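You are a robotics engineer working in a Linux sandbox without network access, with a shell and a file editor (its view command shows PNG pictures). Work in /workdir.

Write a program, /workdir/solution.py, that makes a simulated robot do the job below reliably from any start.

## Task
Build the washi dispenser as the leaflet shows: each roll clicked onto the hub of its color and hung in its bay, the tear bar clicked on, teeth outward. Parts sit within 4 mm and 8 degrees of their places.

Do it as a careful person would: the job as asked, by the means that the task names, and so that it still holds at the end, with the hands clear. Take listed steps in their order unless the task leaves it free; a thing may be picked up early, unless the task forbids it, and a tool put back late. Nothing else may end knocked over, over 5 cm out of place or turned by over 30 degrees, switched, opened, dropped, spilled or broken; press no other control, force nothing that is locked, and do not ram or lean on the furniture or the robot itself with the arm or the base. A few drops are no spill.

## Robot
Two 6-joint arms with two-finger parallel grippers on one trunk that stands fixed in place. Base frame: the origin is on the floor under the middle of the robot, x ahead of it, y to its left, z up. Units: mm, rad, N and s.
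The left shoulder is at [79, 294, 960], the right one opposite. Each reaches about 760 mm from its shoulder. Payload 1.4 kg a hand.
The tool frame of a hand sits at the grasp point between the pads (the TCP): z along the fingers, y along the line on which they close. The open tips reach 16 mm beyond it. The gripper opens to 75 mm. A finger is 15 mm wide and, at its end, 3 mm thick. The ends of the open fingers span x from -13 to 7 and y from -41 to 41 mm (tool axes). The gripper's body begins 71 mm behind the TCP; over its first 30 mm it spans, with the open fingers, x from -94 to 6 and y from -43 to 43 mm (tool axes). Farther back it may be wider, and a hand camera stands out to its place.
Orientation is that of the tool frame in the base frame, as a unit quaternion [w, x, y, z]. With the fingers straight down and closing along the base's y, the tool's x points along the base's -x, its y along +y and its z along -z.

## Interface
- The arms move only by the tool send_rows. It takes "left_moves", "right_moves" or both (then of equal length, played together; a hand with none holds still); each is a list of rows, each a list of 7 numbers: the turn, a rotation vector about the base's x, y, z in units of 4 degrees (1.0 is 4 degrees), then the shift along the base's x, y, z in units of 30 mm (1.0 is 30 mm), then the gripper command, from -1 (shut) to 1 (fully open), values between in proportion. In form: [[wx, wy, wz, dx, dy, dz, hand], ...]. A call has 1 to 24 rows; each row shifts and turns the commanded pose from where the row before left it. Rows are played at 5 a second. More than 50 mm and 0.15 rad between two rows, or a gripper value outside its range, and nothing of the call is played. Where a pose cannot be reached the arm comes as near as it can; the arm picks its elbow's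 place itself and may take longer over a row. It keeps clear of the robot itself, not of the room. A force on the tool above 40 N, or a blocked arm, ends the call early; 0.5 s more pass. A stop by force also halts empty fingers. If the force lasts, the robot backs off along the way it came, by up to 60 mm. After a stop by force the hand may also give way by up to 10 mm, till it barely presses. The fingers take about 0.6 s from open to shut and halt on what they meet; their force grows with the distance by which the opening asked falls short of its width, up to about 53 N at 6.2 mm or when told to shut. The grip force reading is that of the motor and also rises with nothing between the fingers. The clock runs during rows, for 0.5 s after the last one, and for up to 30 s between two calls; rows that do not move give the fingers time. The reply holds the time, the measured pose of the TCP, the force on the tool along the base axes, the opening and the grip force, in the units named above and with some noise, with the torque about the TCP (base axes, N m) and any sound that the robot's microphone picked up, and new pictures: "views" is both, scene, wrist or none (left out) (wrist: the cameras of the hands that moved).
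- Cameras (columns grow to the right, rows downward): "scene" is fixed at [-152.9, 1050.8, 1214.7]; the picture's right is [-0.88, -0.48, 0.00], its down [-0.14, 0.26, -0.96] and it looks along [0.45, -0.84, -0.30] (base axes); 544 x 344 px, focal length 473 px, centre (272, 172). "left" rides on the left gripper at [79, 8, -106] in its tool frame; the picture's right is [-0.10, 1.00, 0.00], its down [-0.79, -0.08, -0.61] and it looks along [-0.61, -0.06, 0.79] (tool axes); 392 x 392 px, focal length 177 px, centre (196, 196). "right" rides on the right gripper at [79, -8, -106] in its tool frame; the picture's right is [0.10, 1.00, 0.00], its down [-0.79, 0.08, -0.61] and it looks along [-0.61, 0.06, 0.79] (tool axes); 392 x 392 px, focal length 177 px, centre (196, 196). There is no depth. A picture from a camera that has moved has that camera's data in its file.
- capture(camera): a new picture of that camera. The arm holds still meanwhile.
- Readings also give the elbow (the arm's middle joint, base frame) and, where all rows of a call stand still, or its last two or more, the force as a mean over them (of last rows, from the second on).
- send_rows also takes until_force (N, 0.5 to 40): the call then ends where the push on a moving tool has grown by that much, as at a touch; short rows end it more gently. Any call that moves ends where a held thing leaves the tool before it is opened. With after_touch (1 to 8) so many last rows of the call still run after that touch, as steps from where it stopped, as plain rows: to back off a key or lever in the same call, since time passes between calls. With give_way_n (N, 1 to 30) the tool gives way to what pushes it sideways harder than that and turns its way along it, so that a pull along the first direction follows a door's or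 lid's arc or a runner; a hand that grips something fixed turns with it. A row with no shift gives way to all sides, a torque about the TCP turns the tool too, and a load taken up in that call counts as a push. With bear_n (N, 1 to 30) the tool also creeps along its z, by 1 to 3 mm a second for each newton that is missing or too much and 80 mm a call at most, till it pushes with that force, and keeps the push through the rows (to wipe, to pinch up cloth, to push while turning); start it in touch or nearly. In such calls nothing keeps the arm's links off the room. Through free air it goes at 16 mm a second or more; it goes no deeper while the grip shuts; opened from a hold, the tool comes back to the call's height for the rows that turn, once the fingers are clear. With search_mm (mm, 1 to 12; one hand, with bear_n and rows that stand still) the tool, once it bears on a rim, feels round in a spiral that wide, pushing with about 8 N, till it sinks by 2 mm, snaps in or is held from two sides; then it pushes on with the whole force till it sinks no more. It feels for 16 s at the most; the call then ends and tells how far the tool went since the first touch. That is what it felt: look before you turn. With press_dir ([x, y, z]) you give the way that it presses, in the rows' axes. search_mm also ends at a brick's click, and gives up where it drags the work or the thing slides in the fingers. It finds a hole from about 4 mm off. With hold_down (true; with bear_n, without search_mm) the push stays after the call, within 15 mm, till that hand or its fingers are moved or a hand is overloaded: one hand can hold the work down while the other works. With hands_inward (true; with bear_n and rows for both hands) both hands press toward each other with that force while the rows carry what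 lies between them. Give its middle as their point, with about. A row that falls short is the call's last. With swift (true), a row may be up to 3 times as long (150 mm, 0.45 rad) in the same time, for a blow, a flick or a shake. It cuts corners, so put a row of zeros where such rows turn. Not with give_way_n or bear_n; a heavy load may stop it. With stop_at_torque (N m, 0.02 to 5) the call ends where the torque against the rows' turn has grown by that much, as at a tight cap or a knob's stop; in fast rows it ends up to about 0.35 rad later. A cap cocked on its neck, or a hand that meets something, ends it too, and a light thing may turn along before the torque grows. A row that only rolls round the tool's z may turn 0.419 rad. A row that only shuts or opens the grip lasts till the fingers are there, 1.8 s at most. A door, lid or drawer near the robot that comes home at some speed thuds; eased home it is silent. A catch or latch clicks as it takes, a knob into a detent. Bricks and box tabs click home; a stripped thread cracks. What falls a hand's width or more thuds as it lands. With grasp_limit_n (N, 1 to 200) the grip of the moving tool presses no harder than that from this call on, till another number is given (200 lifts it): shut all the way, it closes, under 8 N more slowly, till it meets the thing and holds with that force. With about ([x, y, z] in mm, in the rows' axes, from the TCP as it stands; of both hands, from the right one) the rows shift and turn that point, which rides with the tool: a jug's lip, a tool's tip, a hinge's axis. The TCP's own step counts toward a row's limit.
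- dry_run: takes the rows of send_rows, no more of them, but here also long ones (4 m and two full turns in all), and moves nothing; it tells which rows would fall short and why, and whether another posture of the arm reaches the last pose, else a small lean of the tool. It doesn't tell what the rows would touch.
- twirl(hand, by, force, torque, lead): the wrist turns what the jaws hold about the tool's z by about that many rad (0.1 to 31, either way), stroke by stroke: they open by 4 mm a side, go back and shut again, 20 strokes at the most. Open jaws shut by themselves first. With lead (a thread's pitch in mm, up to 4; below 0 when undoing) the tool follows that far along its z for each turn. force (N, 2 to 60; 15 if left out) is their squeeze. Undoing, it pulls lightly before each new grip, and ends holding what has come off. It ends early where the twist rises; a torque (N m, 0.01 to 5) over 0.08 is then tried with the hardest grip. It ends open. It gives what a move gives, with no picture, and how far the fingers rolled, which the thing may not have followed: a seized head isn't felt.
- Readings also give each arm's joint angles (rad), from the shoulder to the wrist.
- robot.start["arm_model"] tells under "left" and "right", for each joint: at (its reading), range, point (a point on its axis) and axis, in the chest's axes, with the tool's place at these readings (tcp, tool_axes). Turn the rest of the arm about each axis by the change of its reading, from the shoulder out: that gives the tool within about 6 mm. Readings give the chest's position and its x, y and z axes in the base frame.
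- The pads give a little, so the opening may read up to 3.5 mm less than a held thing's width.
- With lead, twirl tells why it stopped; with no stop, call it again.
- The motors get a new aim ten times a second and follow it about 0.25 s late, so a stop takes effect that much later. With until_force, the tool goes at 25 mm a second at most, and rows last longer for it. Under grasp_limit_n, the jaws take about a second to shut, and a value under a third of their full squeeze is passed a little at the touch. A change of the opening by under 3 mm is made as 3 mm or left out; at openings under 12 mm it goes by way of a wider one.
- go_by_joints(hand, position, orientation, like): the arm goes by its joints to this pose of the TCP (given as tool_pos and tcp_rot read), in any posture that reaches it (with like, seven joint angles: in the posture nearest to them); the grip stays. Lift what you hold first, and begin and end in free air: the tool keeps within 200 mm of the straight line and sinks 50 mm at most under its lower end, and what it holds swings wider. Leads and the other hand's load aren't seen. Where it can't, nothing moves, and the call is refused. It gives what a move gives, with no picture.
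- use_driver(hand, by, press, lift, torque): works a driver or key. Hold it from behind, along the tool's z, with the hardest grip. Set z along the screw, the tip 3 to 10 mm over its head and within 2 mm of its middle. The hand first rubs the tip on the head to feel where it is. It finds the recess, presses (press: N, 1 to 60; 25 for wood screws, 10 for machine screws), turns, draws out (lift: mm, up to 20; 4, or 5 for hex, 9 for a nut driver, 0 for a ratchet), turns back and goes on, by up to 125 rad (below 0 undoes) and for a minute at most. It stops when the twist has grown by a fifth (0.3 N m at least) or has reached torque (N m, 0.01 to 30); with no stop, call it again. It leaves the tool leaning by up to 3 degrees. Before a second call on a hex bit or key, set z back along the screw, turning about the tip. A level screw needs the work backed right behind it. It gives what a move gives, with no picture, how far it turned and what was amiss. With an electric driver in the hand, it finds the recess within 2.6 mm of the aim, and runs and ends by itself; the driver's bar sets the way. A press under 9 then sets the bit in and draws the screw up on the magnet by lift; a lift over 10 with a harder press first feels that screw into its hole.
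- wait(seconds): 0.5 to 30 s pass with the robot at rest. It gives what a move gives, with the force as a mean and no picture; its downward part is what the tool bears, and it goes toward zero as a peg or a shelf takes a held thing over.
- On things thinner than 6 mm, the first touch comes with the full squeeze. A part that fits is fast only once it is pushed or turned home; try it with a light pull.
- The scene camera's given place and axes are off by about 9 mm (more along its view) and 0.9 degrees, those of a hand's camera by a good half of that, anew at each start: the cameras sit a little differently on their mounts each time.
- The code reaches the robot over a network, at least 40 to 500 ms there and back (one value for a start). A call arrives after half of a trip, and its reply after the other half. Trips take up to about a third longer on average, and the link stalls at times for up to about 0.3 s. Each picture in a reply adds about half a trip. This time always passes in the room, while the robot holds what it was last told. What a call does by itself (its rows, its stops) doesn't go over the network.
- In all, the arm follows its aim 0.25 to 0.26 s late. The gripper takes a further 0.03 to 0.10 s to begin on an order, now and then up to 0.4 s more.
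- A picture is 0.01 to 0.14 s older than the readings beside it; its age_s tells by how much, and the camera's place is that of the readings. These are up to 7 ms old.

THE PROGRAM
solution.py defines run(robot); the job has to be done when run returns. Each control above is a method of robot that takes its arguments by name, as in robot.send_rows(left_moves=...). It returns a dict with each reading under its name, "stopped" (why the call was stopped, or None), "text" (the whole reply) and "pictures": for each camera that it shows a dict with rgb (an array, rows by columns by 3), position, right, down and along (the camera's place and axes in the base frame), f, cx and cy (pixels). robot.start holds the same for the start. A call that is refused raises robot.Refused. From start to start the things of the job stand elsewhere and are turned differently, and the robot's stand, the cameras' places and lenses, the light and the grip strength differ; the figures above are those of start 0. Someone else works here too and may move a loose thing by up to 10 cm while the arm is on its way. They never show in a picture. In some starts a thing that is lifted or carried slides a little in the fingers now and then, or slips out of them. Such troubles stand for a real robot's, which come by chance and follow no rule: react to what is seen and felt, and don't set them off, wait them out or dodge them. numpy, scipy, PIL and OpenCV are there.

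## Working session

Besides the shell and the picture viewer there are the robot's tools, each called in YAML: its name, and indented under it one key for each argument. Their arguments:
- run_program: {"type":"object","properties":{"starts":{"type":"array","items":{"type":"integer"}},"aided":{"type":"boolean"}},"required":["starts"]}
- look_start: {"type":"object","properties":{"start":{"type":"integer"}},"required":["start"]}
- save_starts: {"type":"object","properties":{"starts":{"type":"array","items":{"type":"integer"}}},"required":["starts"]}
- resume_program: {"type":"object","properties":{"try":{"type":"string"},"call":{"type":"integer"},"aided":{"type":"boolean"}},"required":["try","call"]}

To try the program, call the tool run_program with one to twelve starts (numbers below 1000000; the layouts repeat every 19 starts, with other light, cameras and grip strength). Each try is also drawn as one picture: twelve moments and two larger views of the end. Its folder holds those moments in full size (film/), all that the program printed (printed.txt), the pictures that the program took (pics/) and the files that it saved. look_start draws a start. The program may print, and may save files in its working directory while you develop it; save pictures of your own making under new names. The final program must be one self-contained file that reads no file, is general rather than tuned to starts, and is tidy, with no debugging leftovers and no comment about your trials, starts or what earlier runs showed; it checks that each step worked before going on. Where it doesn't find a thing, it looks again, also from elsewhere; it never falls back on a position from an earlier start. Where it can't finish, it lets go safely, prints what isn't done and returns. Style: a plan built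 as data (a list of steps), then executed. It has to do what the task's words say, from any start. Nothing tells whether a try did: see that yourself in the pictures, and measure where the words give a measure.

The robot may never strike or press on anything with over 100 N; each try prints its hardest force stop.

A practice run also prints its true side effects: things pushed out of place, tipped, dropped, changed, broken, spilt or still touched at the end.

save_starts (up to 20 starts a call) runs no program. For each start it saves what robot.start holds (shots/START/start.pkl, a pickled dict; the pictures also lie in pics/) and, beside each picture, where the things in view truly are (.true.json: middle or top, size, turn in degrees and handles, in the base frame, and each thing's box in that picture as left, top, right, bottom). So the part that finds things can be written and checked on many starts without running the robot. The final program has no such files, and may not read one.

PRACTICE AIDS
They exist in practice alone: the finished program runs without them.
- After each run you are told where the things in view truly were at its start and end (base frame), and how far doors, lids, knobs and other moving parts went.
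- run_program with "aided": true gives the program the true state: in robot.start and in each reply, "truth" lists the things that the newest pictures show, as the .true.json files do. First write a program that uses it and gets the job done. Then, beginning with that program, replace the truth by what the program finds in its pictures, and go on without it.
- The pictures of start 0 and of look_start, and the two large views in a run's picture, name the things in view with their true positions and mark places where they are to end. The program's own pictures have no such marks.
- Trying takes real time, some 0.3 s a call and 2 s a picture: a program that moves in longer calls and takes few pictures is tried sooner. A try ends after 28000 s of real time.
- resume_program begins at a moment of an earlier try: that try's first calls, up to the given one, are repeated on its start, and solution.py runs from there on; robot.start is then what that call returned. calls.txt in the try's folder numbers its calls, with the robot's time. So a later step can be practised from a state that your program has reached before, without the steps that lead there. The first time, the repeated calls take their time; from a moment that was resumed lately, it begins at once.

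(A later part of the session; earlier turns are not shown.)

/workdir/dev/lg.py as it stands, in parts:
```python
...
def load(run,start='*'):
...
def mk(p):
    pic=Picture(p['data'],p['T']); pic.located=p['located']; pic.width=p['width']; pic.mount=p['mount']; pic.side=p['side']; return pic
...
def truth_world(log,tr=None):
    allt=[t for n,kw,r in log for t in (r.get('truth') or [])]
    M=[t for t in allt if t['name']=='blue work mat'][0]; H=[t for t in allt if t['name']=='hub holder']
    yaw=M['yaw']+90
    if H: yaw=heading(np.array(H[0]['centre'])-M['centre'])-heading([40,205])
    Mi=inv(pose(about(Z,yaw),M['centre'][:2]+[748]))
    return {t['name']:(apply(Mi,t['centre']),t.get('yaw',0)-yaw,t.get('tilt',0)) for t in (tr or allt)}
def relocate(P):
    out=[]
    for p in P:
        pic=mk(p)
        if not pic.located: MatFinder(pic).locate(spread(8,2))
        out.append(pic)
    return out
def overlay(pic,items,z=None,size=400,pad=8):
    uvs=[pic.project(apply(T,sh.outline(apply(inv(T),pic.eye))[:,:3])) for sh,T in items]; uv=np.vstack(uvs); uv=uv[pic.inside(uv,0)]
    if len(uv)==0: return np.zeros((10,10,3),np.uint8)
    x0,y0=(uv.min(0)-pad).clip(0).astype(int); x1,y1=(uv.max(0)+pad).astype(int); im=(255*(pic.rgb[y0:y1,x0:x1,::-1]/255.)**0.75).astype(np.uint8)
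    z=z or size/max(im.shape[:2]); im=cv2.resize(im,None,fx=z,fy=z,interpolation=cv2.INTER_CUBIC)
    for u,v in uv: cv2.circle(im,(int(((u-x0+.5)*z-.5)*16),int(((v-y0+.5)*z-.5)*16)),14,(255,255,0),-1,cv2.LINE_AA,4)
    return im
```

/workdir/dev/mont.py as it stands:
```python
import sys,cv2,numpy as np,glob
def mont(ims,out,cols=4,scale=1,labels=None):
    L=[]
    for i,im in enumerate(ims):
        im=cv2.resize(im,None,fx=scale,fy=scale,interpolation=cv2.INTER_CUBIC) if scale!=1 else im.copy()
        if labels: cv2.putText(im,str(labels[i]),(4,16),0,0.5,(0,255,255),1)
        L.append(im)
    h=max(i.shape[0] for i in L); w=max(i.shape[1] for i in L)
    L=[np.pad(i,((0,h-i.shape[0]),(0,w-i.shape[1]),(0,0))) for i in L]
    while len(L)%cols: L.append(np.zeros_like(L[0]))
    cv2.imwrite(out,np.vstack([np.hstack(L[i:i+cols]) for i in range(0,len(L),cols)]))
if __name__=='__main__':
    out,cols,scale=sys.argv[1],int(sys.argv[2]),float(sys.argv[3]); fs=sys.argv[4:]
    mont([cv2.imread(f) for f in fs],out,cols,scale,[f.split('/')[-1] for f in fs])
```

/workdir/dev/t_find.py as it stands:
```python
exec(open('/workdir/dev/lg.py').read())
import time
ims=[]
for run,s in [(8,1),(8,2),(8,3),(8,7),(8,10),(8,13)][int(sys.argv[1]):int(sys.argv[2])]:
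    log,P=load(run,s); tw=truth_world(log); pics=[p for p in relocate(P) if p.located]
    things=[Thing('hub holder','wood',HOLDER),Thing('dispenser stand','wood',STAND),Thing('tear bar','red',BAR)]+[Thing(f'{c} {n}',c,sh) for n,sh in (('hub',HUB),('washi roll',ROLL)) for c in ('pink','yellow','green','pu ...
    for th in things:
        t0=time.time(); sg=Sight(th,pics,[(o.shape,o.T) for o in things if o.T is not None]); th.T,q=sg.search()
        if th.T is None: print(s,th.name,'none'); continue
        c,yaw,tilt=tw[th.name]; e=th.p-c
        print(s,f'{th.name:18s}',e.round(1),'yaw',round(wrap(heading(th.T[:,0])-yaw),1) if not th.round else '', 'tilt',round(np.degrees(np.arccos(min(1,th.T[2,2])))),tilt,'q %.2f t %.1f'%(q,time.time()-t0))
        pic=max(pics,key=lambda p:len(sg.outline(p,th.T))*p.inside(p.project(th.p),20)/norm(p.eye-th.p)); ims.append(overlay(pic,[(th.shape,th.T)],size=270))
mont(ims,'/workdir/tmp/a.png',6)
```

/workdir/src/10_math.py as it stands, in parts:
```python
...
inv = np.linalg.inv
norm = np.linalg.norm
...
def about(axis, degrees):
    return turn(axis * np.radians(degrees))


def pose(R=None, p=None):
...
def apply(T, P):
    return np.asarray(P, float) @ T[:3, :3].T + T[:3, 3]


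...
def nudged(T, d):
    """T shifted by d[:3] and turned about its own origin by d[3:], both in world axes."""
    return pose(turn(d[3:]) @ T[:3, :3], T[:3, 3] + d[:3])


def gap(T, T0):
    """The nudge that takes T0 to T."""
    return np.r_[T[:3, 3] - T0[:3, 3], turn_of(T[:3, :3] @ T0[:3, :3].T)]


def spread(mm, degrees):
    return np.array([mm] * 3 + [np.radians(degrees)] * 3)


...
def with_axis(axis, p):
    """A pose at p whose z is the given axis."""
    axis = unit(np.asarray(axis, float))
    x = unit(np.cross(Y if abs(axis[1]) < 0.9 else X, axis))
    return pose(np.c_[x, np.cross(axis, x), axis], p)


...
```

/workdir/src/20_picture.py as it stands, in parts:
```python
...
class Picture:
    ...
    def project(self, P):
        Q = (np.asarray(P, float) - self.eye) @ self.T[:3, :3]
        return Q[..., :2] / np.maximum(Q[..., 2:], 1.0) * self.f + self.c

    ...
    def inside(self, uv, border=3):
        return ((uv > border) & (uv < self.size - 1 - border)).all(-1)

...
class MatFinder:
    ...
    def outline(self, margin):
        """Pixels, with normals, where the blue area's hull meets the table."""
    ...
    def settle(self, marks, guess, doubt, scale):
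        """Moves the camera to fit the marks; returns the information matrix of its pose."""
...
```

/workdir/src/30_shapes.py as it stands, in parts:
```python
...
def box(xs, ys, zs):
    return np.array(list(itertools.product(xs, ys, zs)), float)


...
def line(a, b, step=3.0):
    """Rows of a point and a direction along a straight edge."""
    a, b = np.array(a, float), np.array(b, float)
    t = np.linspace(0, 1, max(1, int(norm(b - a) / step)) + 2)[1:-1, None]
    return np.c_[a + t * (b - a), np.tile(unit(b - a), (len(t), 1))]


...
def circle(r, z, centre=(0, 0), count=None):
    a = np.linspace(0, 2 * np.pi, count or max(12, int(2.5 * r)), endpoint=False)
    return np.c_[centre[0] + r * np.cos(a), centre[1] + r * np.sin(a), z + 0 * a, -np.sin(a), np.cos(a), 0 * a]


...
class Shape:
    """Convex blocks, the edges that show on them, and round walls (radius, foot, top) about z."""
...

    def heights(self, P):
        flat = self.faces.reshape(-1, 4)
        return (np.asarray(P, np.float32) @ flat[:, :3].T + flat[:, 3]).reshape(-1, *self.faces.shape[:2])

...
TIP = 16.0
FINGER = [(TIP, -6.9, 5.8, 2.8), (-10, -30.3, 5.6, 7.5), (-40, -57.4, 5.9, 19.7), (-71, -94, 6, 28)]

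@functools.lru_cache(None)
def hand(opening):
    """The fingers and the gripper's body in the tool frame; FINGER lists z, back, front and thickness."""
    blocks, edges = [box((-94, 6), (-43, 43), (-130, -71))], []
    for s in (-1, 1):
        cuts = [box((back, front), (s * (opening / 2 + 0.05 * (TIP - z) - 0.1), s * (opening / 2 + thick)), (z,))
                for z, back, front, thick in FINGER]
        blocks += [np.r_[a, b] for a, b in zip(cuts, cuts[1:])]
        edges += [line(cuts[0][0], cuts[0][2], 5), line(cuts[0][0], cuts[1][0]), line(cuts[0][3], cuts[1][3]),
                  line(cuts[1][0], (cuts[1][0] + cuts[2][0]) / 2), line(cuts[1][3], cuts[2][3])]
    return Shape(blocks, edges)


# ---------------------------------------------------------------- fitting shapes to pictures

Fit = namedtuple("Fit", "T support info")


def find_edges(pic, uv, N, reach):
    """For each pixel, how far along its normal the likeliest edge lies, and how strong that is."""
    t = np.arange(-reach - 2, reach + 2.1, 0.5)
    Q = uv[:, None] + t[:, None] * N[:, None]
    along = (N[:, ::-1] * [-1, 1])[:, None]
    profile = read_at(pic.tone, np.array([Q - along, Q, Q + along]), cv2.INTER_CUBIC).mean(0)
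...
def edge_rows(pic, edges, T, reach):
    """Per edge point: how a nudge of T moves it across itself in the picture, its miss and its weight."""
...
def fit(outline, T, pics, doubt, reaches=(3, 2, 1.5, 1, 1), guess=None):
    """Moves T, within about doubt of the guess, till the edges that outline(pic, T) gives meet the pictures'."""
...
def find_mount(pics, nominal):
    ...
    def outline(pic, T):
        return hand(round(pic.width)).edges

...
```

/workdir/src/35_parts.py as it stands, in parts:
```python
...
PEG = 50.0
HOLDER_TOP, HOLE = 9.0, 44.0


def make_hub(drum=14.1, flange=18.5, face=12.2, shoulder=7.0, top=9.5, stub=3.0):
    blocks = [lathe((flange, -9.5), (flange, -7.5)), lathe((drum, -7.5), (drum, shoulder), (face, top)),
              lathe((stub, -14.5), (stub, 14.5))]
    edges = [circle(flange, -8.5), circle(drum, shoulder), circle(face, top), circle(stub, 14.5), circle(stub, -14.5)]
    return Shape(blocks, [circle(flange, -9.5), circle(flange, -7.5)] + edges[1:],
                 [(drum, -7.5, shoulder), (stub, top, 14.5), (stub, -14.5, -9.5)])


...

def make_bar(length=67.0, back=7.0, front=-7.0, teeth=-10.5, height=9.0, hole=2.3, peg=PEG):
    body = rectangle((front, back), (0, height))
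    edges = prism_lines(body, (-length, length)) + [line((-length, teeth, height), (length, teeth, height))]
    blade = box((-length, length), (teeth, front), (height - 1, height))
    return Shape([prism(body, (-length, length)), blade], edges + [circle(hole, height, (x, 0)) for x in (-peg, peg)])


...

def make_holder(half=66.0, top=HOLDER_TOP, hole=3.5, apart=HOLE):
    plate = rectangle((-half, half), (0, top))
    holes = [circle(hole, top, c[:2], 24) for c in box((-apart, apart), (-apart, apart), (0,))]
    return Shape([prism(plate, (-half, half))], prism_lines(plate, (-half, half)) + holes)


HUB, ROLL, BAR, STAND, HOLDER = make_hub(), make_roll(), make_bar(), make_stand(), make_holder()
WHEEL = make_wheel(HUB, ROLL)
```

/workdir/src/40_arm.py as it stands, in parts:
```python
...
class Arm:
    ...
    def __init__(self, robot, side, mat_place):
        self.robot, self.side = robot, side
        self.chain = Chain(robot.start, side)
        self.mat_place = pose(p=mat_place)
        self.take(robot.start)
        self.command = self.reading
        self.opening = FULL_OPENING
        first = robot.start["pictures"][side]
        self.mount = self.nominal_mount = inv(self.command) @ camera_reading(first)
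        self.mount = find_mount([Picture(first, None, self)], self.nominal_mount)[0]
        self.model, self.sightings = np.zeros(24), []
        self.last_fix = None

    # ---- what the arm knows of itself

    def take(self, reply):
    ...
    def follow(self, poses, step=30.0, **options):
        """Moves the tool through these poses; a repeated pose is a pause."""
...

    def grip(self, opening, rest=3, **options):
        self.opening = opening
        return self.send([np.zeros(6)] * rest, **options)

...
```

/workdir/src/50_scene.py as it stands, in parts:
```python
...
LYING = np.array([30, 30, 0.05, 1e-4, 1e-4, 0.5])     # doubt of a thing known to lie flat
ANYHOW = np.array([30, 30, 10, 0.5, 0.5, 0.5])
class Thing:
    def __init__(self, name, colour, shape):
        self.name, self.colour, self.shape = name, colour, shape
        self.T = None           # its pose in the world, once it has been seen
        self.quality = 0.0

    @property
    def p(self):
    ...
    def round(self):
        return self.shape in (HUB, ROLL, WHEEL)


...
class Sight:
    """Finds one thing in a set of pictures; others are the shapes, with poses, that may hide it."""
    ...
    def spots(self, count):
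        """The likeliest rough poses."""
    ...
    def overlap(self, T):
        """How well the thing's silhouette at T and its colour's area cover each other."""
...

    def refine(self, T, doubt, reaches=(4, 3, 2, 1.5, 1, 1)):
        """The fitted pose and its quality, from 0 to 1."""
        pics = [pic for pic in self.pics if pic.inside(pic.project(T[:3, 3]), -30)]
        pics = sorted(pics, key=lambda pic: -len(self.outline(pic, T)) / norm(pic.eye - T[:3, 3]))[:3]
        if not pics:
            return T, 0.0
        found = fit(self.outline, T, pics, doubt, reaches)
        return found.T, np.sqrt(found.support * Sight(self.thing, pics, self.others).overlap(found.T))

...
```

View /workdir/tmp/a.png

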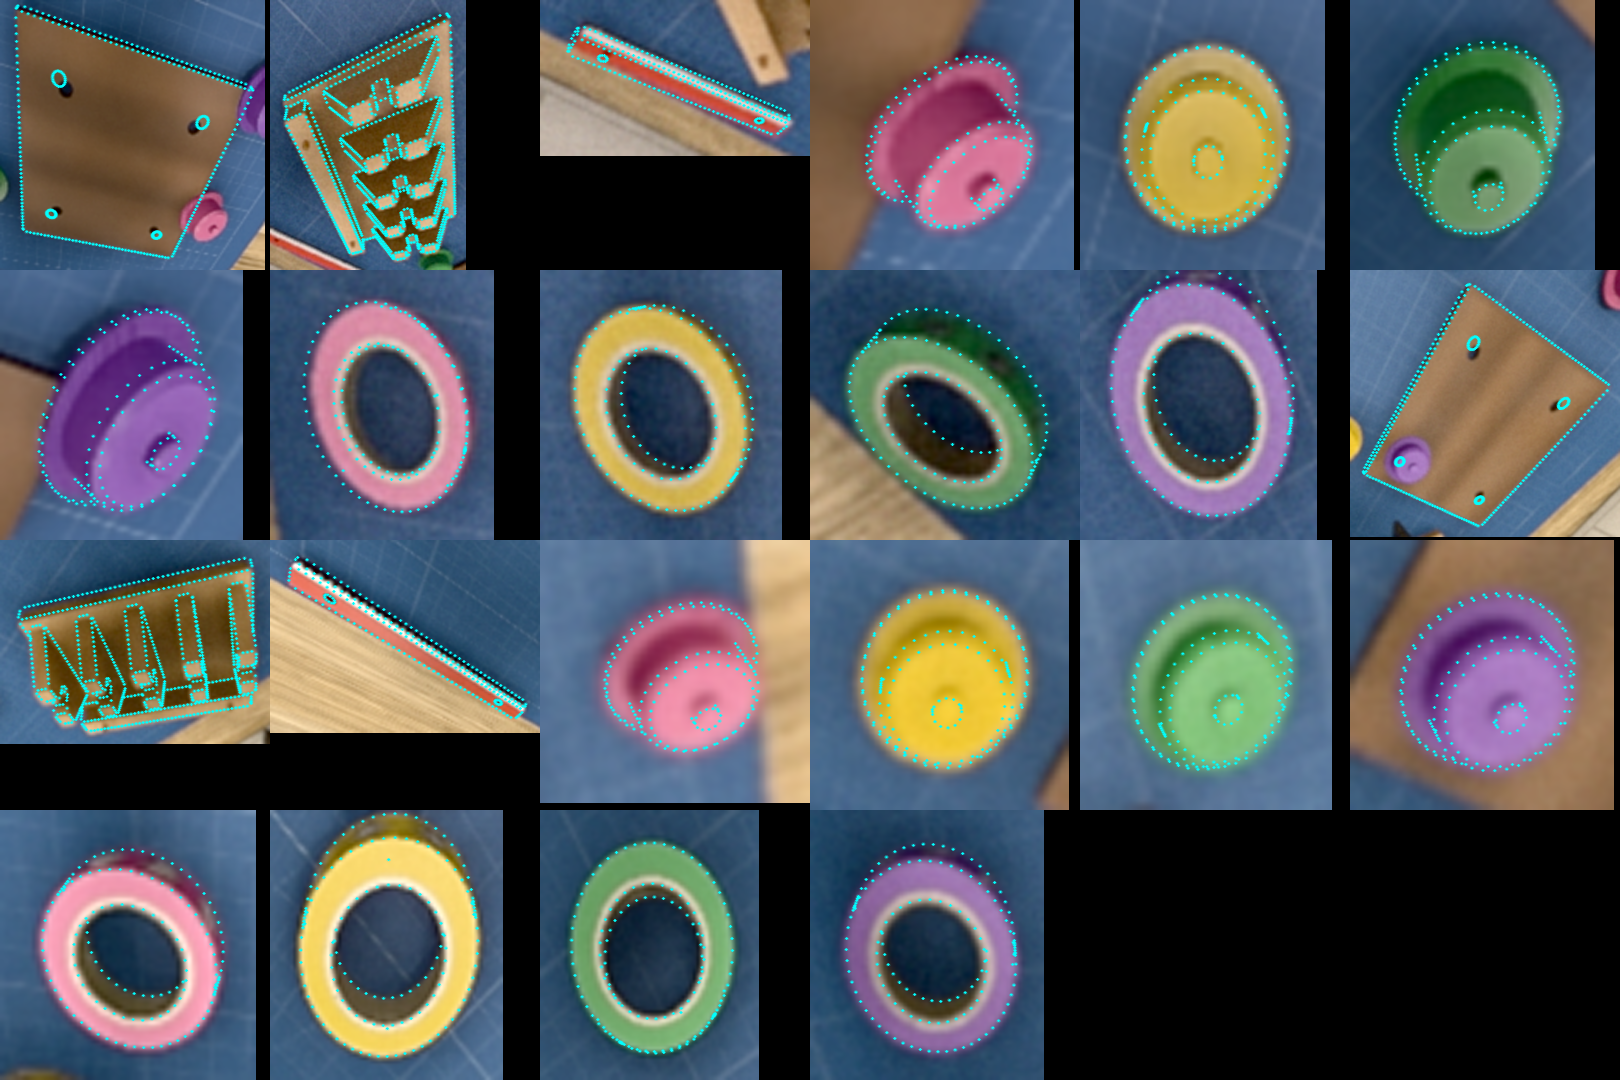

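```bash
cd /workdir; cat >> dev/lg.py <<'E'
import inspect
def tune(make,free,sets,reaches=(2,1.5,1,1,1,1),**par):
    """sets: list of (pics, T, doubt, others). Joint fit of shape parameters and poses."""
    par={**{k:v.default for k,v in inspect.signature(make).parameters.items()},**par}; Ts=[s[1] for s in sets]; nf=len(free)
    for reach in reaches:
        sh=make(**par); alt=[make(**{**par,k:par[k]+1e-4}) for k in free]; A=[];B=[];S=[]
        for i,(pics,_,doubt,others) in enumerate(sets):
            T=Ts[i]
            for pic in pics:
                eye=apply(inv(T),pic.eye); E=Sight(Thing('','',sh),pics,others).outline(pic,T)
                def raw(s):
                    h=s.hides; s.hides=lambda P,e:np.zeros(len(P),bool); o=s.outline(eye); del s.hides; return o
                full=raw(sh); key={tuple(r):j for j,r in enumerate(full)}
                W=apply(T,E[:,:3]); E=E[pic.inside(pic.project(W),4)&((W-pic.eye)@pic.T[:3,2]>15)]
                if not len(E): continue
                idx=[key[tuple(r)] for r in E]; rows=edge_rows(pic,E,T,reach); J=np.zeros((len(E),nf+6*len(sets))); J[:,nf+6*i:nf+6*i+6]=rows[:,:6]
                for k,a in enumerate(alt):
                    r=raw(a)
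                    if len(r)==len(full): J[:,k]=(((r[idx,:3]-E[:,:3])/1e-4@T[:3,:3].T)*rows[:,:3]).sum(1)
                    else: print('count changed',free[k])
                A.append(J);B.append(rows[:,6]);S.append(rows[:,7])
        A=np.vstack(A);B=np.concatenate(B);S=np.concatenate(S); pr=np.diag(np.concatenate([np.full(nf,2.)]+[s[2] for s in sets])**-2.); x=np.zeros(A.shape[1])
        for sc in (reach,reach/2,reach/3,reach/3):
            w=10*S/(1+((B-A@x)/sc)**2)**2; x=np.linalg.solve(A.T@(A*w[:,None])+pr,A.T@(w*B))
        for k,n in enumerate(free): par[n]+=x[k]
        Ts=[nudged(T,x[nf+6*i:nf+6*i+6]) for i,T in enumerate(Ts)]
    print(make.__name__,{k:round(float(par[k]),2) for k in free},'support %.2f'%np.mean(S/(1+((B-A@x)/.6)**2)))
    return make(**par),Ts
E
cat > /tmp/a.py <<'E'
exec(open('/workdir/dev/lg.py').read())
log,P=load(6); tw=truth_world(log,log[0][2]['truth']); tw={**truth_world(log),**tw}; ims=[]
pics=[mk(P[i]) for i in [8,12,13,14]]; T=pose(p=[40,205,0])
sets=[(pics,T,LYING,[])]
for s in (1,3,7,10,13):
    l,Q=load(8,s); sets.append(([p for p in relocate(Q)[:5] if p.located],T,LYING,[]))
sh,Ts=tune(make_holder,['half','top','hole','apart'],sets,apart=40.,reaches=(3,2,1.5,1,1,1)); print([T[:3,3] for T in Ts]); ims+=[overlay(p,[(sh,Ts[0])],size=520) for p in pics[:3]]
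c,yaw,_=tw['tear bar']; pics=[mk(P[i]) for i in range(59,64)]; T=pose(about(Z,yaw),[*c[:2],0])@pose(p=[0,2,0])
sh,Ts=tune(make_bar,['length','back','front','teeth','height','hole','peg'],[(pics,T,LYING,[])],reaches=(4,3,2,1.5,1,1,1),peg=46.,length=67.01,height=9.01); ims+=[overlay(p,[(sh,Ts[0])],size=520) for p in [pics[0],pics[2],pics[3]]]
c=tw['green hub'][0]; pics=[mk(P[i]) for i in range(6,12)]
sh,Ts=tune(make_hub,['drum','flange','face','shoulder','top','stub'],[(pics,pose(p=[*c[:2],14.5]),LYING,[])]); ims+=[overlay(p,[(sh,Ts[0])],size=400) for p in pics[3:5]]
c=tw['purple washi roll'][0]; pics=[mk(P[i]) for i in range(55,59)]
sh,Ts=tune(make_roll,['outer','core','half'],[(pics,pose(p=[*c[:2],7.5]),np.array([9,9,9,1e-4,1e-4,1]),[])],outer=22.01); print(Ts[0][:3,3]); ims+=[overlay(p,[(sh,Ts[0])],size=400) for p in pics[3:]]
mont(ims,'tmp/a.png',3)
E
python3 /tmp/a.py
```

```text
make_holder {'half': 65.97, 'top': 8.53, 'hole': 3.97, 'apart': 40.09} support 0.89
[array([ 39.99, 204.9 ,   0.3 ]), array([ 39.99, 205.01,   0.02]), array([ 40.23, 205.  ,  -0.26]), array([ 40.16, 204.9 ,  -0.17]), array([ 39.96, 204.95,   0.1 ]), array([ 40.09, 204.91,  -0.14])]
make_bar {'length': 67.07, 'back': 5.89, 'front': -6.96, 'teeth': -11.37, 'height': 8.41, 'hole': -0.0, 'peg': 47.59} support 0.78
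make_hub {'drum': 14.15, 'flange': 18.54, 'face': 12.18, 'shoulder': 7.36, 'top': 9.73, 'stub': 2.71} support 0.61
make_roll {'outer': 22.15, 'core': 14.36, 'half': 7.25} support 0.84
[  -4.11 -126.54    7.42]
```

View /workdir/tmp/a.png

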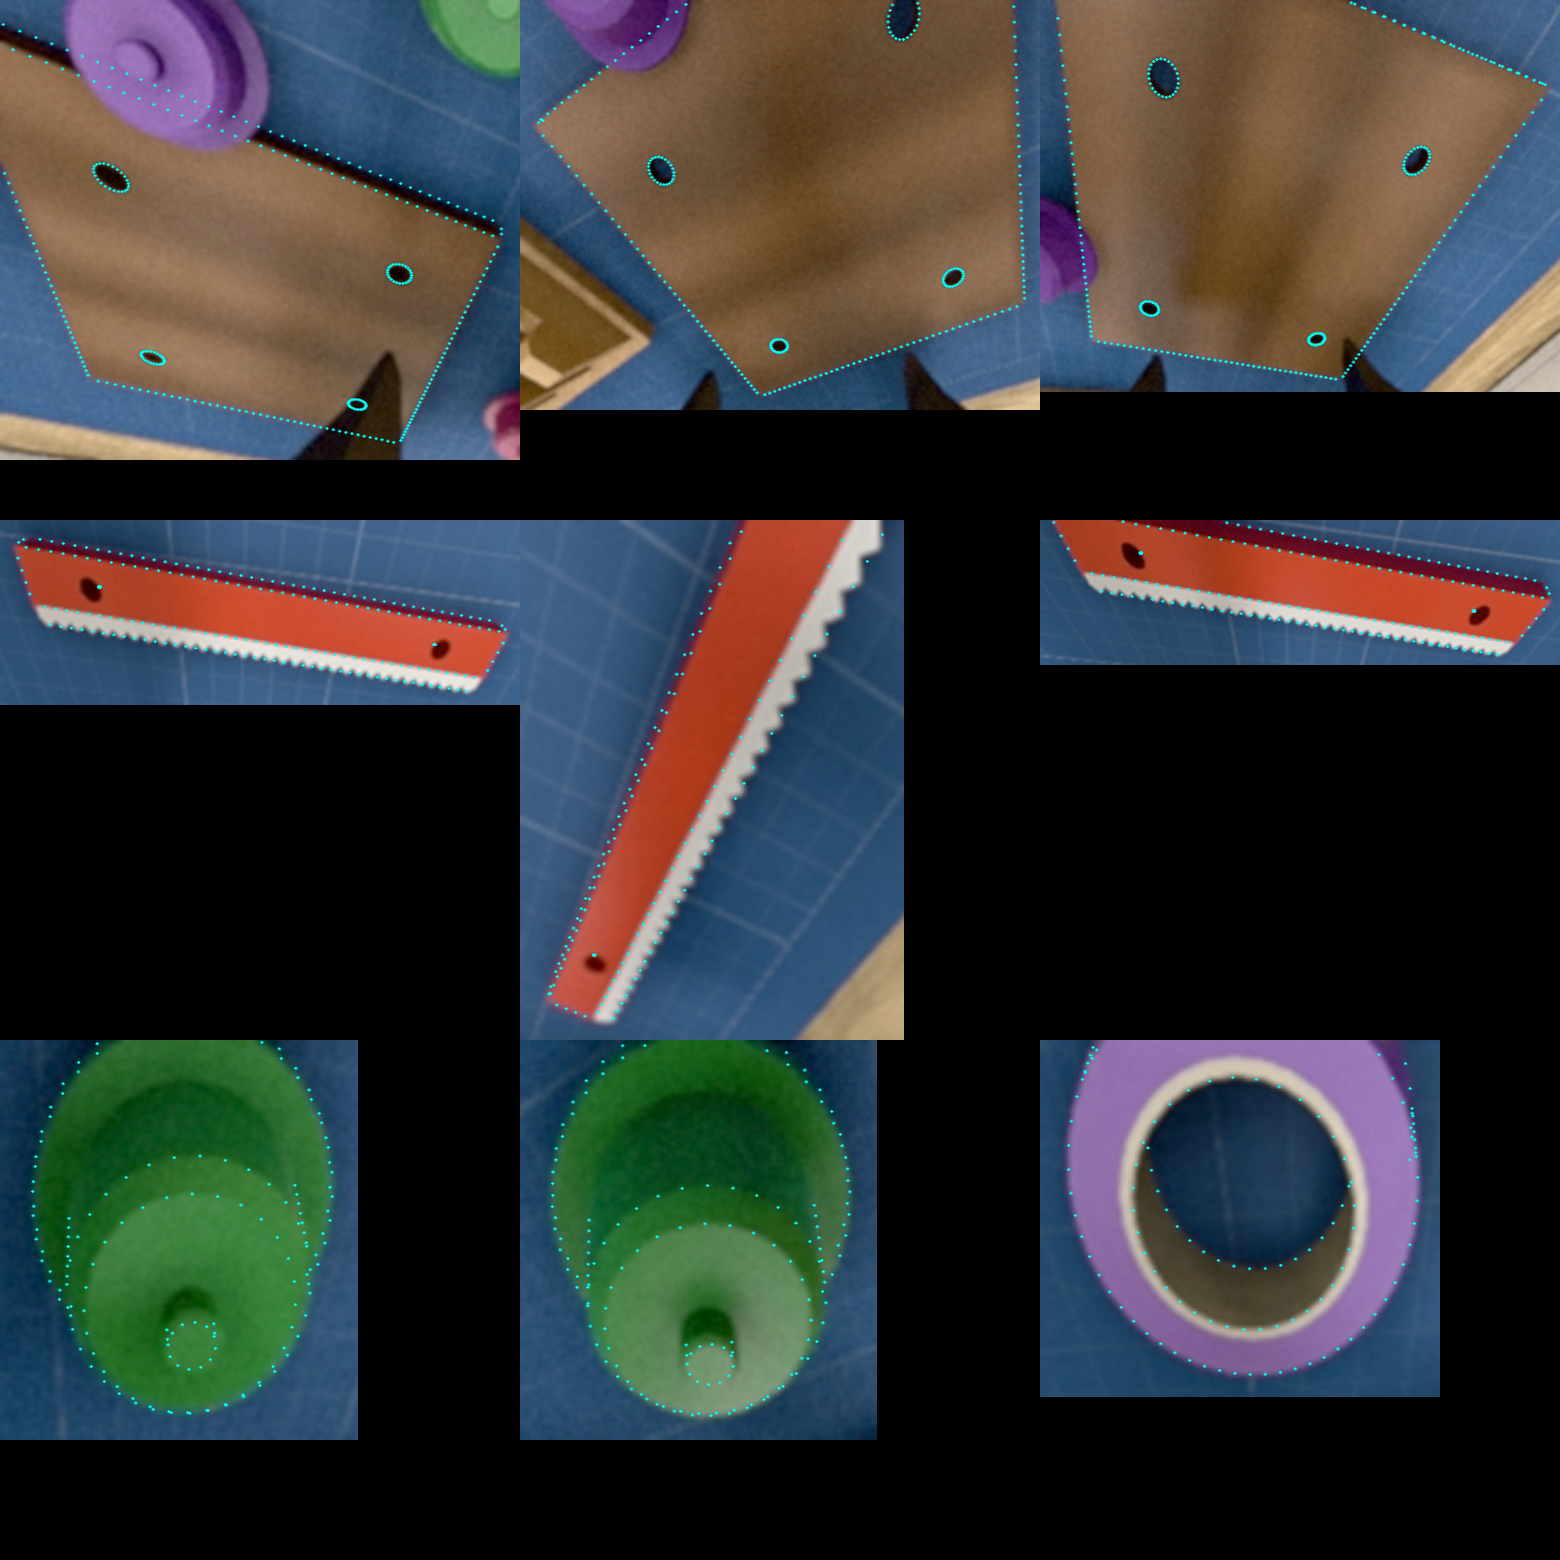

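```bash
cd /workdir; python3 - <<'E'
s=open('/workdir/src/35_parts.py').read()
s=s.replace("HOLDER_TOP, HOLE = 9.0, 44.0","HOLDER_TOP, HOLE = 8.5, 40.0").replace("hole=3.5","hole=4.0")
s=s.replace("""def make_hub(drum=14.1, flange=18.5, face=12.2, shoulder=7.0, top=9.5, stub=3.0):""","def make_hub(drum=14.1, flange=18.5, face=12.2, shoulder=7.3, top=9.6, stub=2.9):")
s=s.replace("""    edges = [circle(flange, -8.5), circle(drum, shoulder), circle(face, top), circle(stub, 14.5), circle(stub, -14.5)]
    return Shape(blocks, [circle(flange, -9.5), circle(flange, -7.5)] + edges[1:],
                 [(drum, -7.5, shoulder), (stub, top, 14.5), (stub, -14.5, -9.5)])""","""    rims = [(flange, -9.5), (flange, -7.5), (drum, -7.5), (drum, shoulder), (face, top), (stub, 14.5), (stub, -14.5)]
    return Shape(blocks, [circle(r, z) for r, z in rims],
                 [(drum, -7.5, shoulder), (stub, top, 14.5), (stub, -14.5, -9.5)])""")
s=s.replace("back=7.0, front=-7.0, teeth=-10.5, height=9.0","back=6.4, front=-6.4, teeth=-10.8, height=8.5").replace("outer=22.0","outer=22.05")
open('/workdir/src/35_parts.py','w').write(s)

s=open('/workdir/src/30_shapes.py').read()
s=s.replace("""    blocks, edges = [box((-94, 6), (-43, 43), (-130, -71))], []
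""","""    wide = max(45, opening / 2 + 30)
    blocks, edges = [box((-94, 6), (-wide, wide), (-100, -71)), box((-88, 0), (-42, 42), (-190, -100)),
                     box((62, 96), (-24, 24), (-128, -92)), box((0, 70), (-15, 15), (-150, -115))], []
""")
s=s.replace("""    def heights(self, P):""","""    @functools.cached_property
    def skin(self):
        \"\"\"Points all over the blocks' edges, for finding how near the shape comes to another.\"\"\"
        points = [self.corners]
        for block in self.blocks:
            for i, j in {tuple(sorted(pair)) for f in ConvexHull(block).simplices for pair in itertools.combinations(f, 2)}:
                length = norm(block[i] - block[j])
                if length > 8:
                    points.append(line(block[i], block[j], 6 if length < 45 else 18)[:, :3])
        points = np.vstack(points)
        return points[np.unique((points / 4).round(), axis=0, return_index=True)[1]]

    def heights(self, P):""")
open('/workdir/src/30_shapes.py','w').write(s)

s=open('/workdir/src/40_arm.py').read()
s=s.replace("""        self.last_fix = None

""","""        self.last_fix = None
        self.held, self.hold = None, None       # the thing in the fingers, and its pose in the tool frame

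""",1)
s=s.replace("""    def grip(self, opening""","""    def settle(self, T, within=0.35):
        \"\"\"In free air: makes up for what the soft joints fall short.\"\"\"
        for _ in range(4):
            if norm(gap(T, self.tool) / spread(within, within * 0.7)) < 1:
                break
            self.command = self.reading
            self.follow([T])

    def grip(self, opening""")
open('/workdir/src/40_arm.py','w').write(s)
E
cat > /tmp/a.py <<'E'
exec(open('/workdir/dev/lg.py').read())
log,P=load(6); tw=truth_world(log,log[0][2]['truth']); tw={**truth_world(log),**tw}; ims=[]
c,yaw,_=tw['tear bar']; pics=[mk(P[i]) for i in range(59,64)]; T=pose(about(Z,yaw),[*c[:2],0])@pose(p=[0,2,0])
sh,Ts=tune(make_bar,['length','back','front','teeth','height','hole','peg'],[(pics,T,LYING,[])],reaches=(3,2,1.5,1,1,1),length=67.01); ims+=[overlay(p,[(sh,Ts[0])],size=1000) for p in [pics[3]]]
print(len(hand(50).skin),len(HUB.skin),len(ROLL.skin),len(WHEEL.skin),len(BAR.skin),len(STAND.skin))
# leaflet, in world coordinates
import json
for s in range(19):
    st=pickle.load(open(f'shots/{s}/start.pkl','rb')); T={}
    for f in glob.glob(f'shots/{s}/pics/*.true.json'): T.update({t['name']:t for t in json.load(open(f))['things']})
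    if 'washi dispenser leaflet' in T and 'blue work mat' in T:
        l=T['washi dispenser leaflet']; print(s,np.array(l['centre'])-T['blue work mat']['centre'],l['size'],l['yaw'],l['tilt'],l['foot_top_z'])
mont(ims,'tmp/a.png',1)
E
python3 /tmp/a.py
```

```text
Traceback (most recent call last):
  File "/tmp/a.py", line 4, in <module>
    sh,Ts=tune(make_bar,['length','back','front','teeth','height','hole','peg'],[(pics,T,LYING,[])],reaches=(3,2,1.5,1,1,1),length=67.01); ims+=[overlay(p,[(sh,Ts[0])],size=1000) for p in [pics[3]]]
          ~~~~^^^^^^^^^^^^^^^^^^^^^^^^^^^^^^^^^^^^^^^^^^^^^^^^^^^^^^^^^^^^^^^^^^^^^^^^^^^^^^^^^^^^^^^^^^^^^^^^^^^^^^^^^^^^^^^^^^^^^^^^^^^
  File "<string>", line 64, in tune
ValueError: need at least one array to concatenate
```

View /workdir/tmp/a.png

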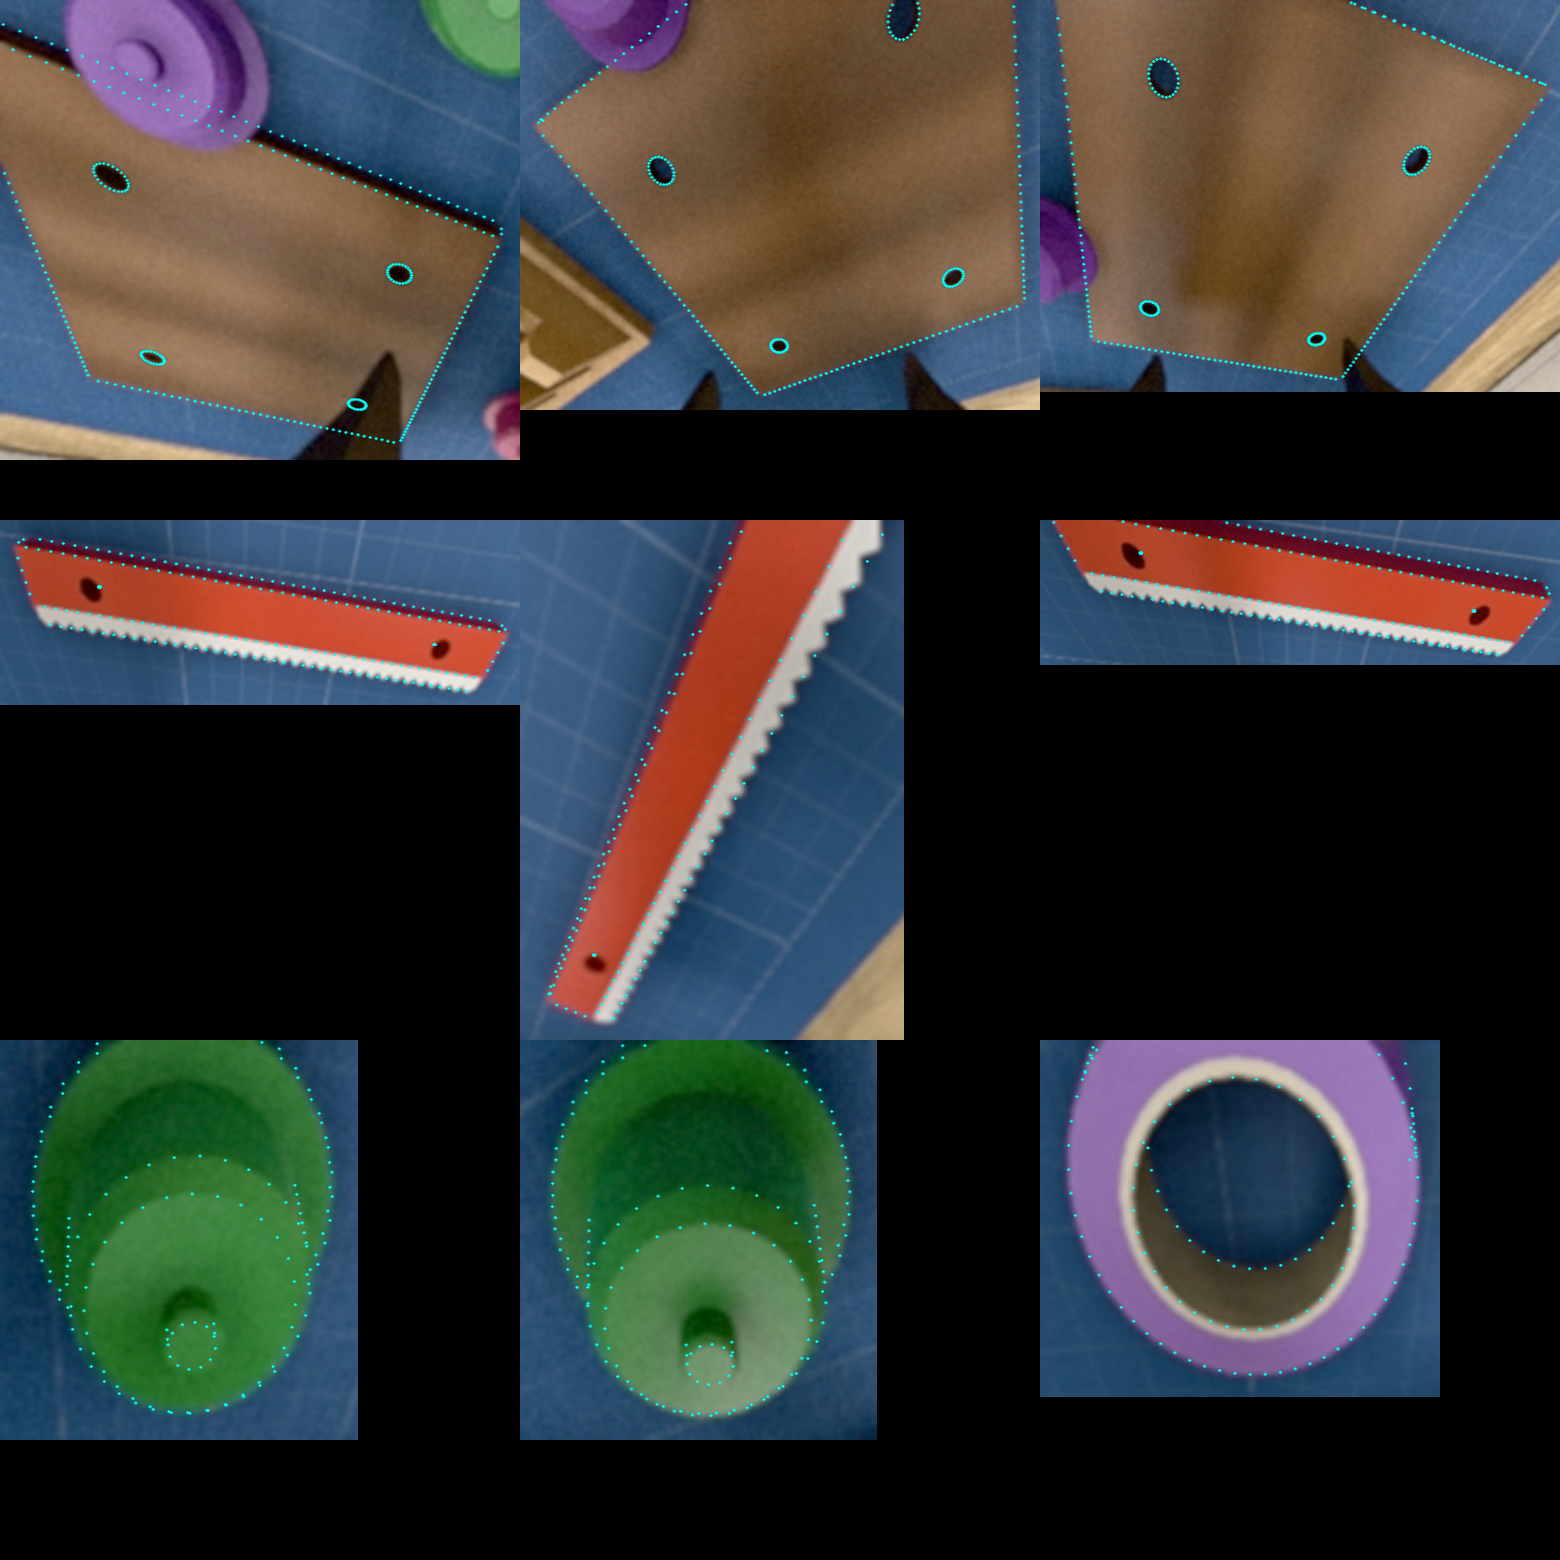

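```bash
cd /workdir; python3 - <<'E'
s=open('/workdir/src/30_shapes.py').read()
a=s.index("@functools.lru_cache(None)\ndef hand"); b=s.index("# ---------------------------------------------------------------- fitting")
s=s[:a]+'''@functools.lru_cache(None)
def fingers(opening):
    """Both fingers in the tool frame; FINGER lists a finger's z, back, front and thickness."""
    blocks, edges = [], []
    for s in (-1, 1):
        cuts = [box((back, front), (s * (opening / 2 + 0.05 * (TIP - z) - 0.1), s * (opening / 2 + thick)), (z,))
                for z, back, front, thick in FINGER]
        blocks += [np.r_[a, b] for a, b in zip(cuts, cuts[1:])]
        edges += [line(cuts[0][0], cuts[0][2], 5), line(cuts[0][0], cuts[1][0]), line(cuts[0][3], cuts[1][3]),
                  line(cuts[1][0], (cuts[1][0] + cuts[2][0]) / 2), line(cuts[1][3], cuts[2][3])]
    return Shape(blocks, edges)


@functools.lru_cache(None)
def hand(opening):
    """The fingers with the gripper's body, the wrist, and the camera on its stick."""
    wide = max(45, opening / 2 + 30)
    return Shape(fingers(opening).blocks + [
        box((-94, 6), (-wide, wide), (-100, -71)), box((-88, 0), (-42, 42), (-190, -100)),
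        box((62, 96), (-24, 24), (-128, -92)), box((0, 70), (-15, 15), (-150, -115))])


'''+s[b:]
s=s.replace("return hand(round(pic.width)).edges","return fingers(round(pic.width)).edges")
open('/workdir/src/30_shapes.py','w').write(s)
s=open('/workdir/src/50_scene.py').read()
s=s.replace("hand(round(pic.width))","fingers(round(pic.width))")
open('/workdir/src/50_scene.py','w').write(s)
E
python3 /tmp/a.py
```

```text
make_bar {'length': 67.07, 'back': 6.96, 'front': -5.89, 'teeth': -10.3, 'height': 8.42, 'hole': 2.7, 'peg': 50.06} support 0.79
683 195 263 340 83 1078
3 [ 301. -132.  129.] [420.0, 193.0, 265.0] -93.0 0 [740.0, 1005.0]
4 [309. -88. 129.] [420.0, 193.0, 265.0] -90.0 0 [740.0, 1005.0]
5 [320.  68. 129.] [420.0, 193.0, 265.0] -86.0 0 [740.0, 1005.0]
9 [321. -22. 129.] [420.0, 193.0, 265.0] -84.0 0 [740.0, 1005.0]
```

```bash
cd /workdir; sed -i 's/back=6.4, front=-6.4, teeth=-10.8, height=8.5, hole=2.3/back=7.0, front=-5.9, teeth=-10.3, height=8.5, hole=2.7/' src/35_parts.py
python3 - <<'E'
s=open('/workdir/src/50_scene.py').read()
s=s.replace("""        self.quality = 0.0

""","""        self.sure = False       # whether the pictures since have borne that pose out

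""")
a=s.index("    def refine(self")
s=s[:a]+'''    def best_pictures(self, T):
        pics = [pic for pic in self.pics if pic.inside(pic.project(T[:3, 3]), -30)]
        return sorted(pics, key=lambda pic: -len(self.outline(pic, T)) / norm(pic.eye - T[:3, 3]))[:3]

    def refine(self, T, doubt, reaches=(4, 3, 2, 1.5, 1, 1)):
        """The fitted pose and its quality, from 0 to 1."""
        pics = self.best_pictures(T)
        if not pics:
            return T, 0.0
        found = fit(self.outline, T, pics, doubt, reaches)
        return found.T, np.sqrt(found.support * Sight(self.thing, pics, self.others).overlap(found.T))

    def refine_at_rest(self, T):
        """Tries the ways in which the thing may lie near T, the usual ones first."""
        p = T[:3, 3]
        if not self.thing.round:
            turns = (0, 90) if self.shape is HOLDER else (0, 180)
            return max((self.refine(T @ pose(about(Z, a)), LYING) for a in turns), key=lambda found: found[1])
        floor = -self.shape.bounds[0, 2]
        levels = (floor, floor + HOLDER_TOP) if self.shape is ROLL else (floor, SEAT, floor + HOLDER_TOP)
        flat = max((self.refine(pose(p=[*p[:2], z]), LYING) for z in levels), key=lambda found: found[1])
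        best = flat[0], flat[1] + 0.03
        for tilts, enough in (((0, 18), 1 if self.shape is HUB else 0.6), ((55, 90, 125, 162), 0.65)):
            if best[1] < enough:
                axes = [about(Z, a) @ about(Y, tilt) @ Z for tilt in tilts for a in range(0, 360 if tilt else 1, 60)]
                middle = best[0][:3, 3] if best[1] > 0.55 else p
                best = max([best] + [self.refine(with_axis(axis, middle), ANYHOW) for axis in axes], key=lambda found: found[1])
        return best

    def search(self):
        """The best pose and its quality, looking everywhere."""
        tries = [self.refine(T, ANYHOW) if self.thing.round else self.refine_at_rest(T) for T in self.spots(3)]
        T, quality = max(tries, key=lambda found: found[1], default=(None, 0.0))
        return self.refine_at_rest(T) if self.thing.round and quality > 0.25 else (T, quality)
'''
open('/workdir/src/50_scene.py','w').write(s)
s=open('/workdir/src/35_parts.py').read()
s=s.replace("HOLDER_TOP, HOLE = 8.5, 40.0\n","HOLDER_TOP, HOLE = 8.5, 40.0\nSEAT = HOLDER_TOP + 9.5                 # height of a hub's middle in the holder\n")
open('/workdir/src/35_parts.py','w').write(s)
E
python3 dev/t_find.py 0 6 | awk '{printf "%s%s", $0, (NR%2?"  |  ":"\n")}' | sed 's/  */ /g'
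```

```text
1 hub holder [ 0.1 0.2 -4. ] yaw 89.9 tilt 0 0 q 0.88 t 0.4 | 1 dispenser stand [ 0.9 1.1 -26. ] yaw -0.3 tilt 0 0 q 0.66 t 2.0
1 tear bar [ 2.7 1.5 -4. ] yaw 0.2 tilt 0 0 q 0.58 t 0.6 | 1 pink hub [-0.7 0.9 0.2] yaw tilt 20 22 q 0.82 t 0.7
1 yellow hub [-0.1 -0.1 0.5] yaw tilt 0 0 q 0.85 t 0.7 | 1 green hub [0.1 0.2 0.5] yaw tilt 0 0 q 0.90 t 0.7
1 purple hub [-0.9 0.3 0.6] yaw tilt 16 18 q 0.79 t 0.7 | 1 pink washi roll [1.1 0.2 0.5] yaw tilt 0 0 q 0.74 t 0.2
1 yellow washi roll [1.1 0.6 0.5] yaw tilt 0 0 q 0.73 t 0.2 | 1 green washi roll [1.2 0.8 0.5] yaw tilt 0 0 q 0.73 t 0.3
1 purple washi roll [0.7 0.5 0.5] yaw tilt 0 0 q 0.74 t 0.2 | 2 hub holder [ 0.1 0. -4. ] yaw 90.1 tilt 0 0 q 0.83 t 0.3
2 dispenser stand [ 0.1 -0.7 -26. ] yaw -1.3 tilt 0 0 q 0.60 t 1.4 | 2 tear bar [ 2.1 -0.1 -4. ] yaw 0.5 tilt 0 0 q 0.60 t 0.5
2 pink hub [1.8 0.4 0.5] yaw tilt 0 0 q 0.80 t 0.6 | 2 yellow hub [ 0.4 -0.3 0.5] yaw tilt 0 0 q 0.80 t 0.7
2 green hub [ 1.1 0.3 -2. ] yaw tilt 3 0 q 0.80 t 0.6 | 2 purple hub [ 0.8 -0.3 0. ] yaw tilt 0 0 q 0.79 t 0.7
2 pink washi roll [-0.2 0.1 0.5] yaw tilt 0 0 q 0.72 t 0.2 | 2 yellow washi roll [0.3 0.3 0.5] yaw tilt 0 0 q 0.81 t 0.3
2 green washi roll [-0.2 0.8 0.5] yaw tilt 0 0 q 0.79 t 0.2 | 2 purple washi roll [ 0.3 -0.3 0.5] yaw tilt 0 0 q 0.73 t 0.2
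3 hub holder [ 0.1 -0.5 -4. ] yaw 179.4 tilt 0 0 q 0.91 t 0.3 | 3 dispenser stand [ 0.9 -0.3 -26. ] yaw -0.5 tilt 0 0 q 0.70 t 1.4
3 tear bar [-3.1 0.2 -4. ] yaw 179.8 tilt 0 0 q 0.71 t 0.5 | 3 pink hub [-0.1 -0.8 0.5] yaw tilt 1 0 q 0.87 t 0.7
3 yellow hub [-0.3 -0.2 0.5] yaw tilt 0 0 q 0.83 t 0.7 | 3 green hub [-0.1 0. 0.5] yaw tilt 0 0 q 0.88 t 0.8
3 purple hub [-0.4 -0.4 0.2] yaw tilt 17 18 q 0.80 t 0.7 | 3 pink washi roll [-1.2 0.3 0.5] yaw tilt 0 0 q 0.69 t 0.2
3 yellow washi roll [-0.3 0.2 0.5] yaw tilt 0 0 q 0.72 t 0.2 | 3 green washi roll [-1.1 0.2 0.5] yaw tilt 0 0 q 0.72 t 0.3
3 purple washi roll [-0.6 -0.5 0.5] yaw tilt 0 0 q 0.68 t 0.3 | 7 hub holder [ 0.1 -0.1 -4. ] yaw 90.0 tilt 0 0 q 0.94 t 0.4
7 dispenser stand [ 0.8 -1.9 -26. ] yaw -0.1 tilt 0 0 q 0.79 t 1.5 | 7 tear bar [-1.8 1.3 -4. ] yaw -0.2 tilt 0 0 q 0.75 t 0.5
7 pink hub [-0.1 0.1 0.5] yaw tilt 0 0 q 0.89 t 0.8 | 7 yellow hub [-0. -0.1 0.5] yaw tilt 0 0 q 0.89 t 0.7
7 green hub [-0. -0.1 0.5] yaw tilt 0 0 q 0.92 t 0.8 | 7 purple hub [0. 0. 0.5] yaw tilt 0 0 q 0.83 t 0.8
7 pink washi roll [-0.2 0.3 0.5] yaw tilt 0 0 q 0.75 t 0.3 | 7 yellow washi roll [-0. 0.2 0.5] yaw tilt 0 0 q 0.80 t 0.3
7 green washi roll [-0. 0.3 0.5] yaw tilt 0 0 q 0.83 t 0.3 | 7 purple washi roll [ 0. -0.1 0.5] yaw tilt 0 0 q 0.74 t 0.3
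10 hub holder [ 0.1 0.7 -4. ] yaw -179.9 tilt 0 0 q 0.91 t 0.4 | 10 dispenser stand [ 1.6 0.4 -26. ] yaw -0.7 tilt 0 0 q 0.67 t 1.6
10 tear bar [-2. -0. -4.] yaw -0.6 tilt 0 0 q 0.82 t 0.5 | 10 pink hub [0.8 1.1 0.5] yaw tilt 0 0 q 0.79 t 0.7
10 yellow hub [0.9 0.2 0.5] yaw tilt 0 0 q 0.69 t 0.8 | 10 green hub [1.4 1.1 0.5] yaw tilt 0 0 q 0.76 t 0.8
10 purple hub [0.2 0.9 0.5] yaw tilt 0 0 q 0.86 t 0.8 | 10 pink washi roll [-0.1 0.8 0.5] yaw tilt 0 0 q 0.77 t 0.3
10 yellow washi roll [0.1 0.9 0.5] yaw tilt 0 0 q 0.79 t 0.3 | 10 green washi roll [-1. 0.6 0.5] yaw tilt 0 0 q 0.79 t 0.3
10 purple washi roll [-0.2 0.8 0.5] yaw tilt 0 0 q 0.75 t 0.3 | 13 hub holder [ 0. -0.3 -4. ] yaw 179.7 tilt 0 0 q 0.92 t 0.4
13 dispenser stand [ 0.8 -1. -26. ] yaw -0.2 tilt 0 0 q 0.71 t 1.5 | 13 tear bar [ 1.1 -0.6 -4. ] yaw -0.2 tilt 0 0 q 0.68 t 0.5
13 pink hub [0. 0.7 0.5] yaw tilt 0 0 q 0.87 t 0.7 | 13 yellow hub [0.2 0.3 0.5] yaw tilt 0 0 q 0.79 t 0.7
13 green hub [0.2 0.4 0.5] yaw tilt 0 0 q 0.87 t 0.8 | 13 purple hub [ 0.6 -0.2 0.5] yaw tilt 0 0 q 0.83 t 0.8
13 pink washi roll [-1.3 0.2 0.5] yaw tilt 0 0 q 0.71 t 0.2 | 13 yellow washi roll [-1.6 -0.3 0.5] yaw tilt 0 0 q 0.82 t 0.3
13 green washi roll [-0.4 0.4 0.5] yaw tilt 0 0 q 0.76 t 0.3 | 13 purple washi roll [-0.9 0.3 0.5] yaw tilt 0 0 q 0.70 t 0.3
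```

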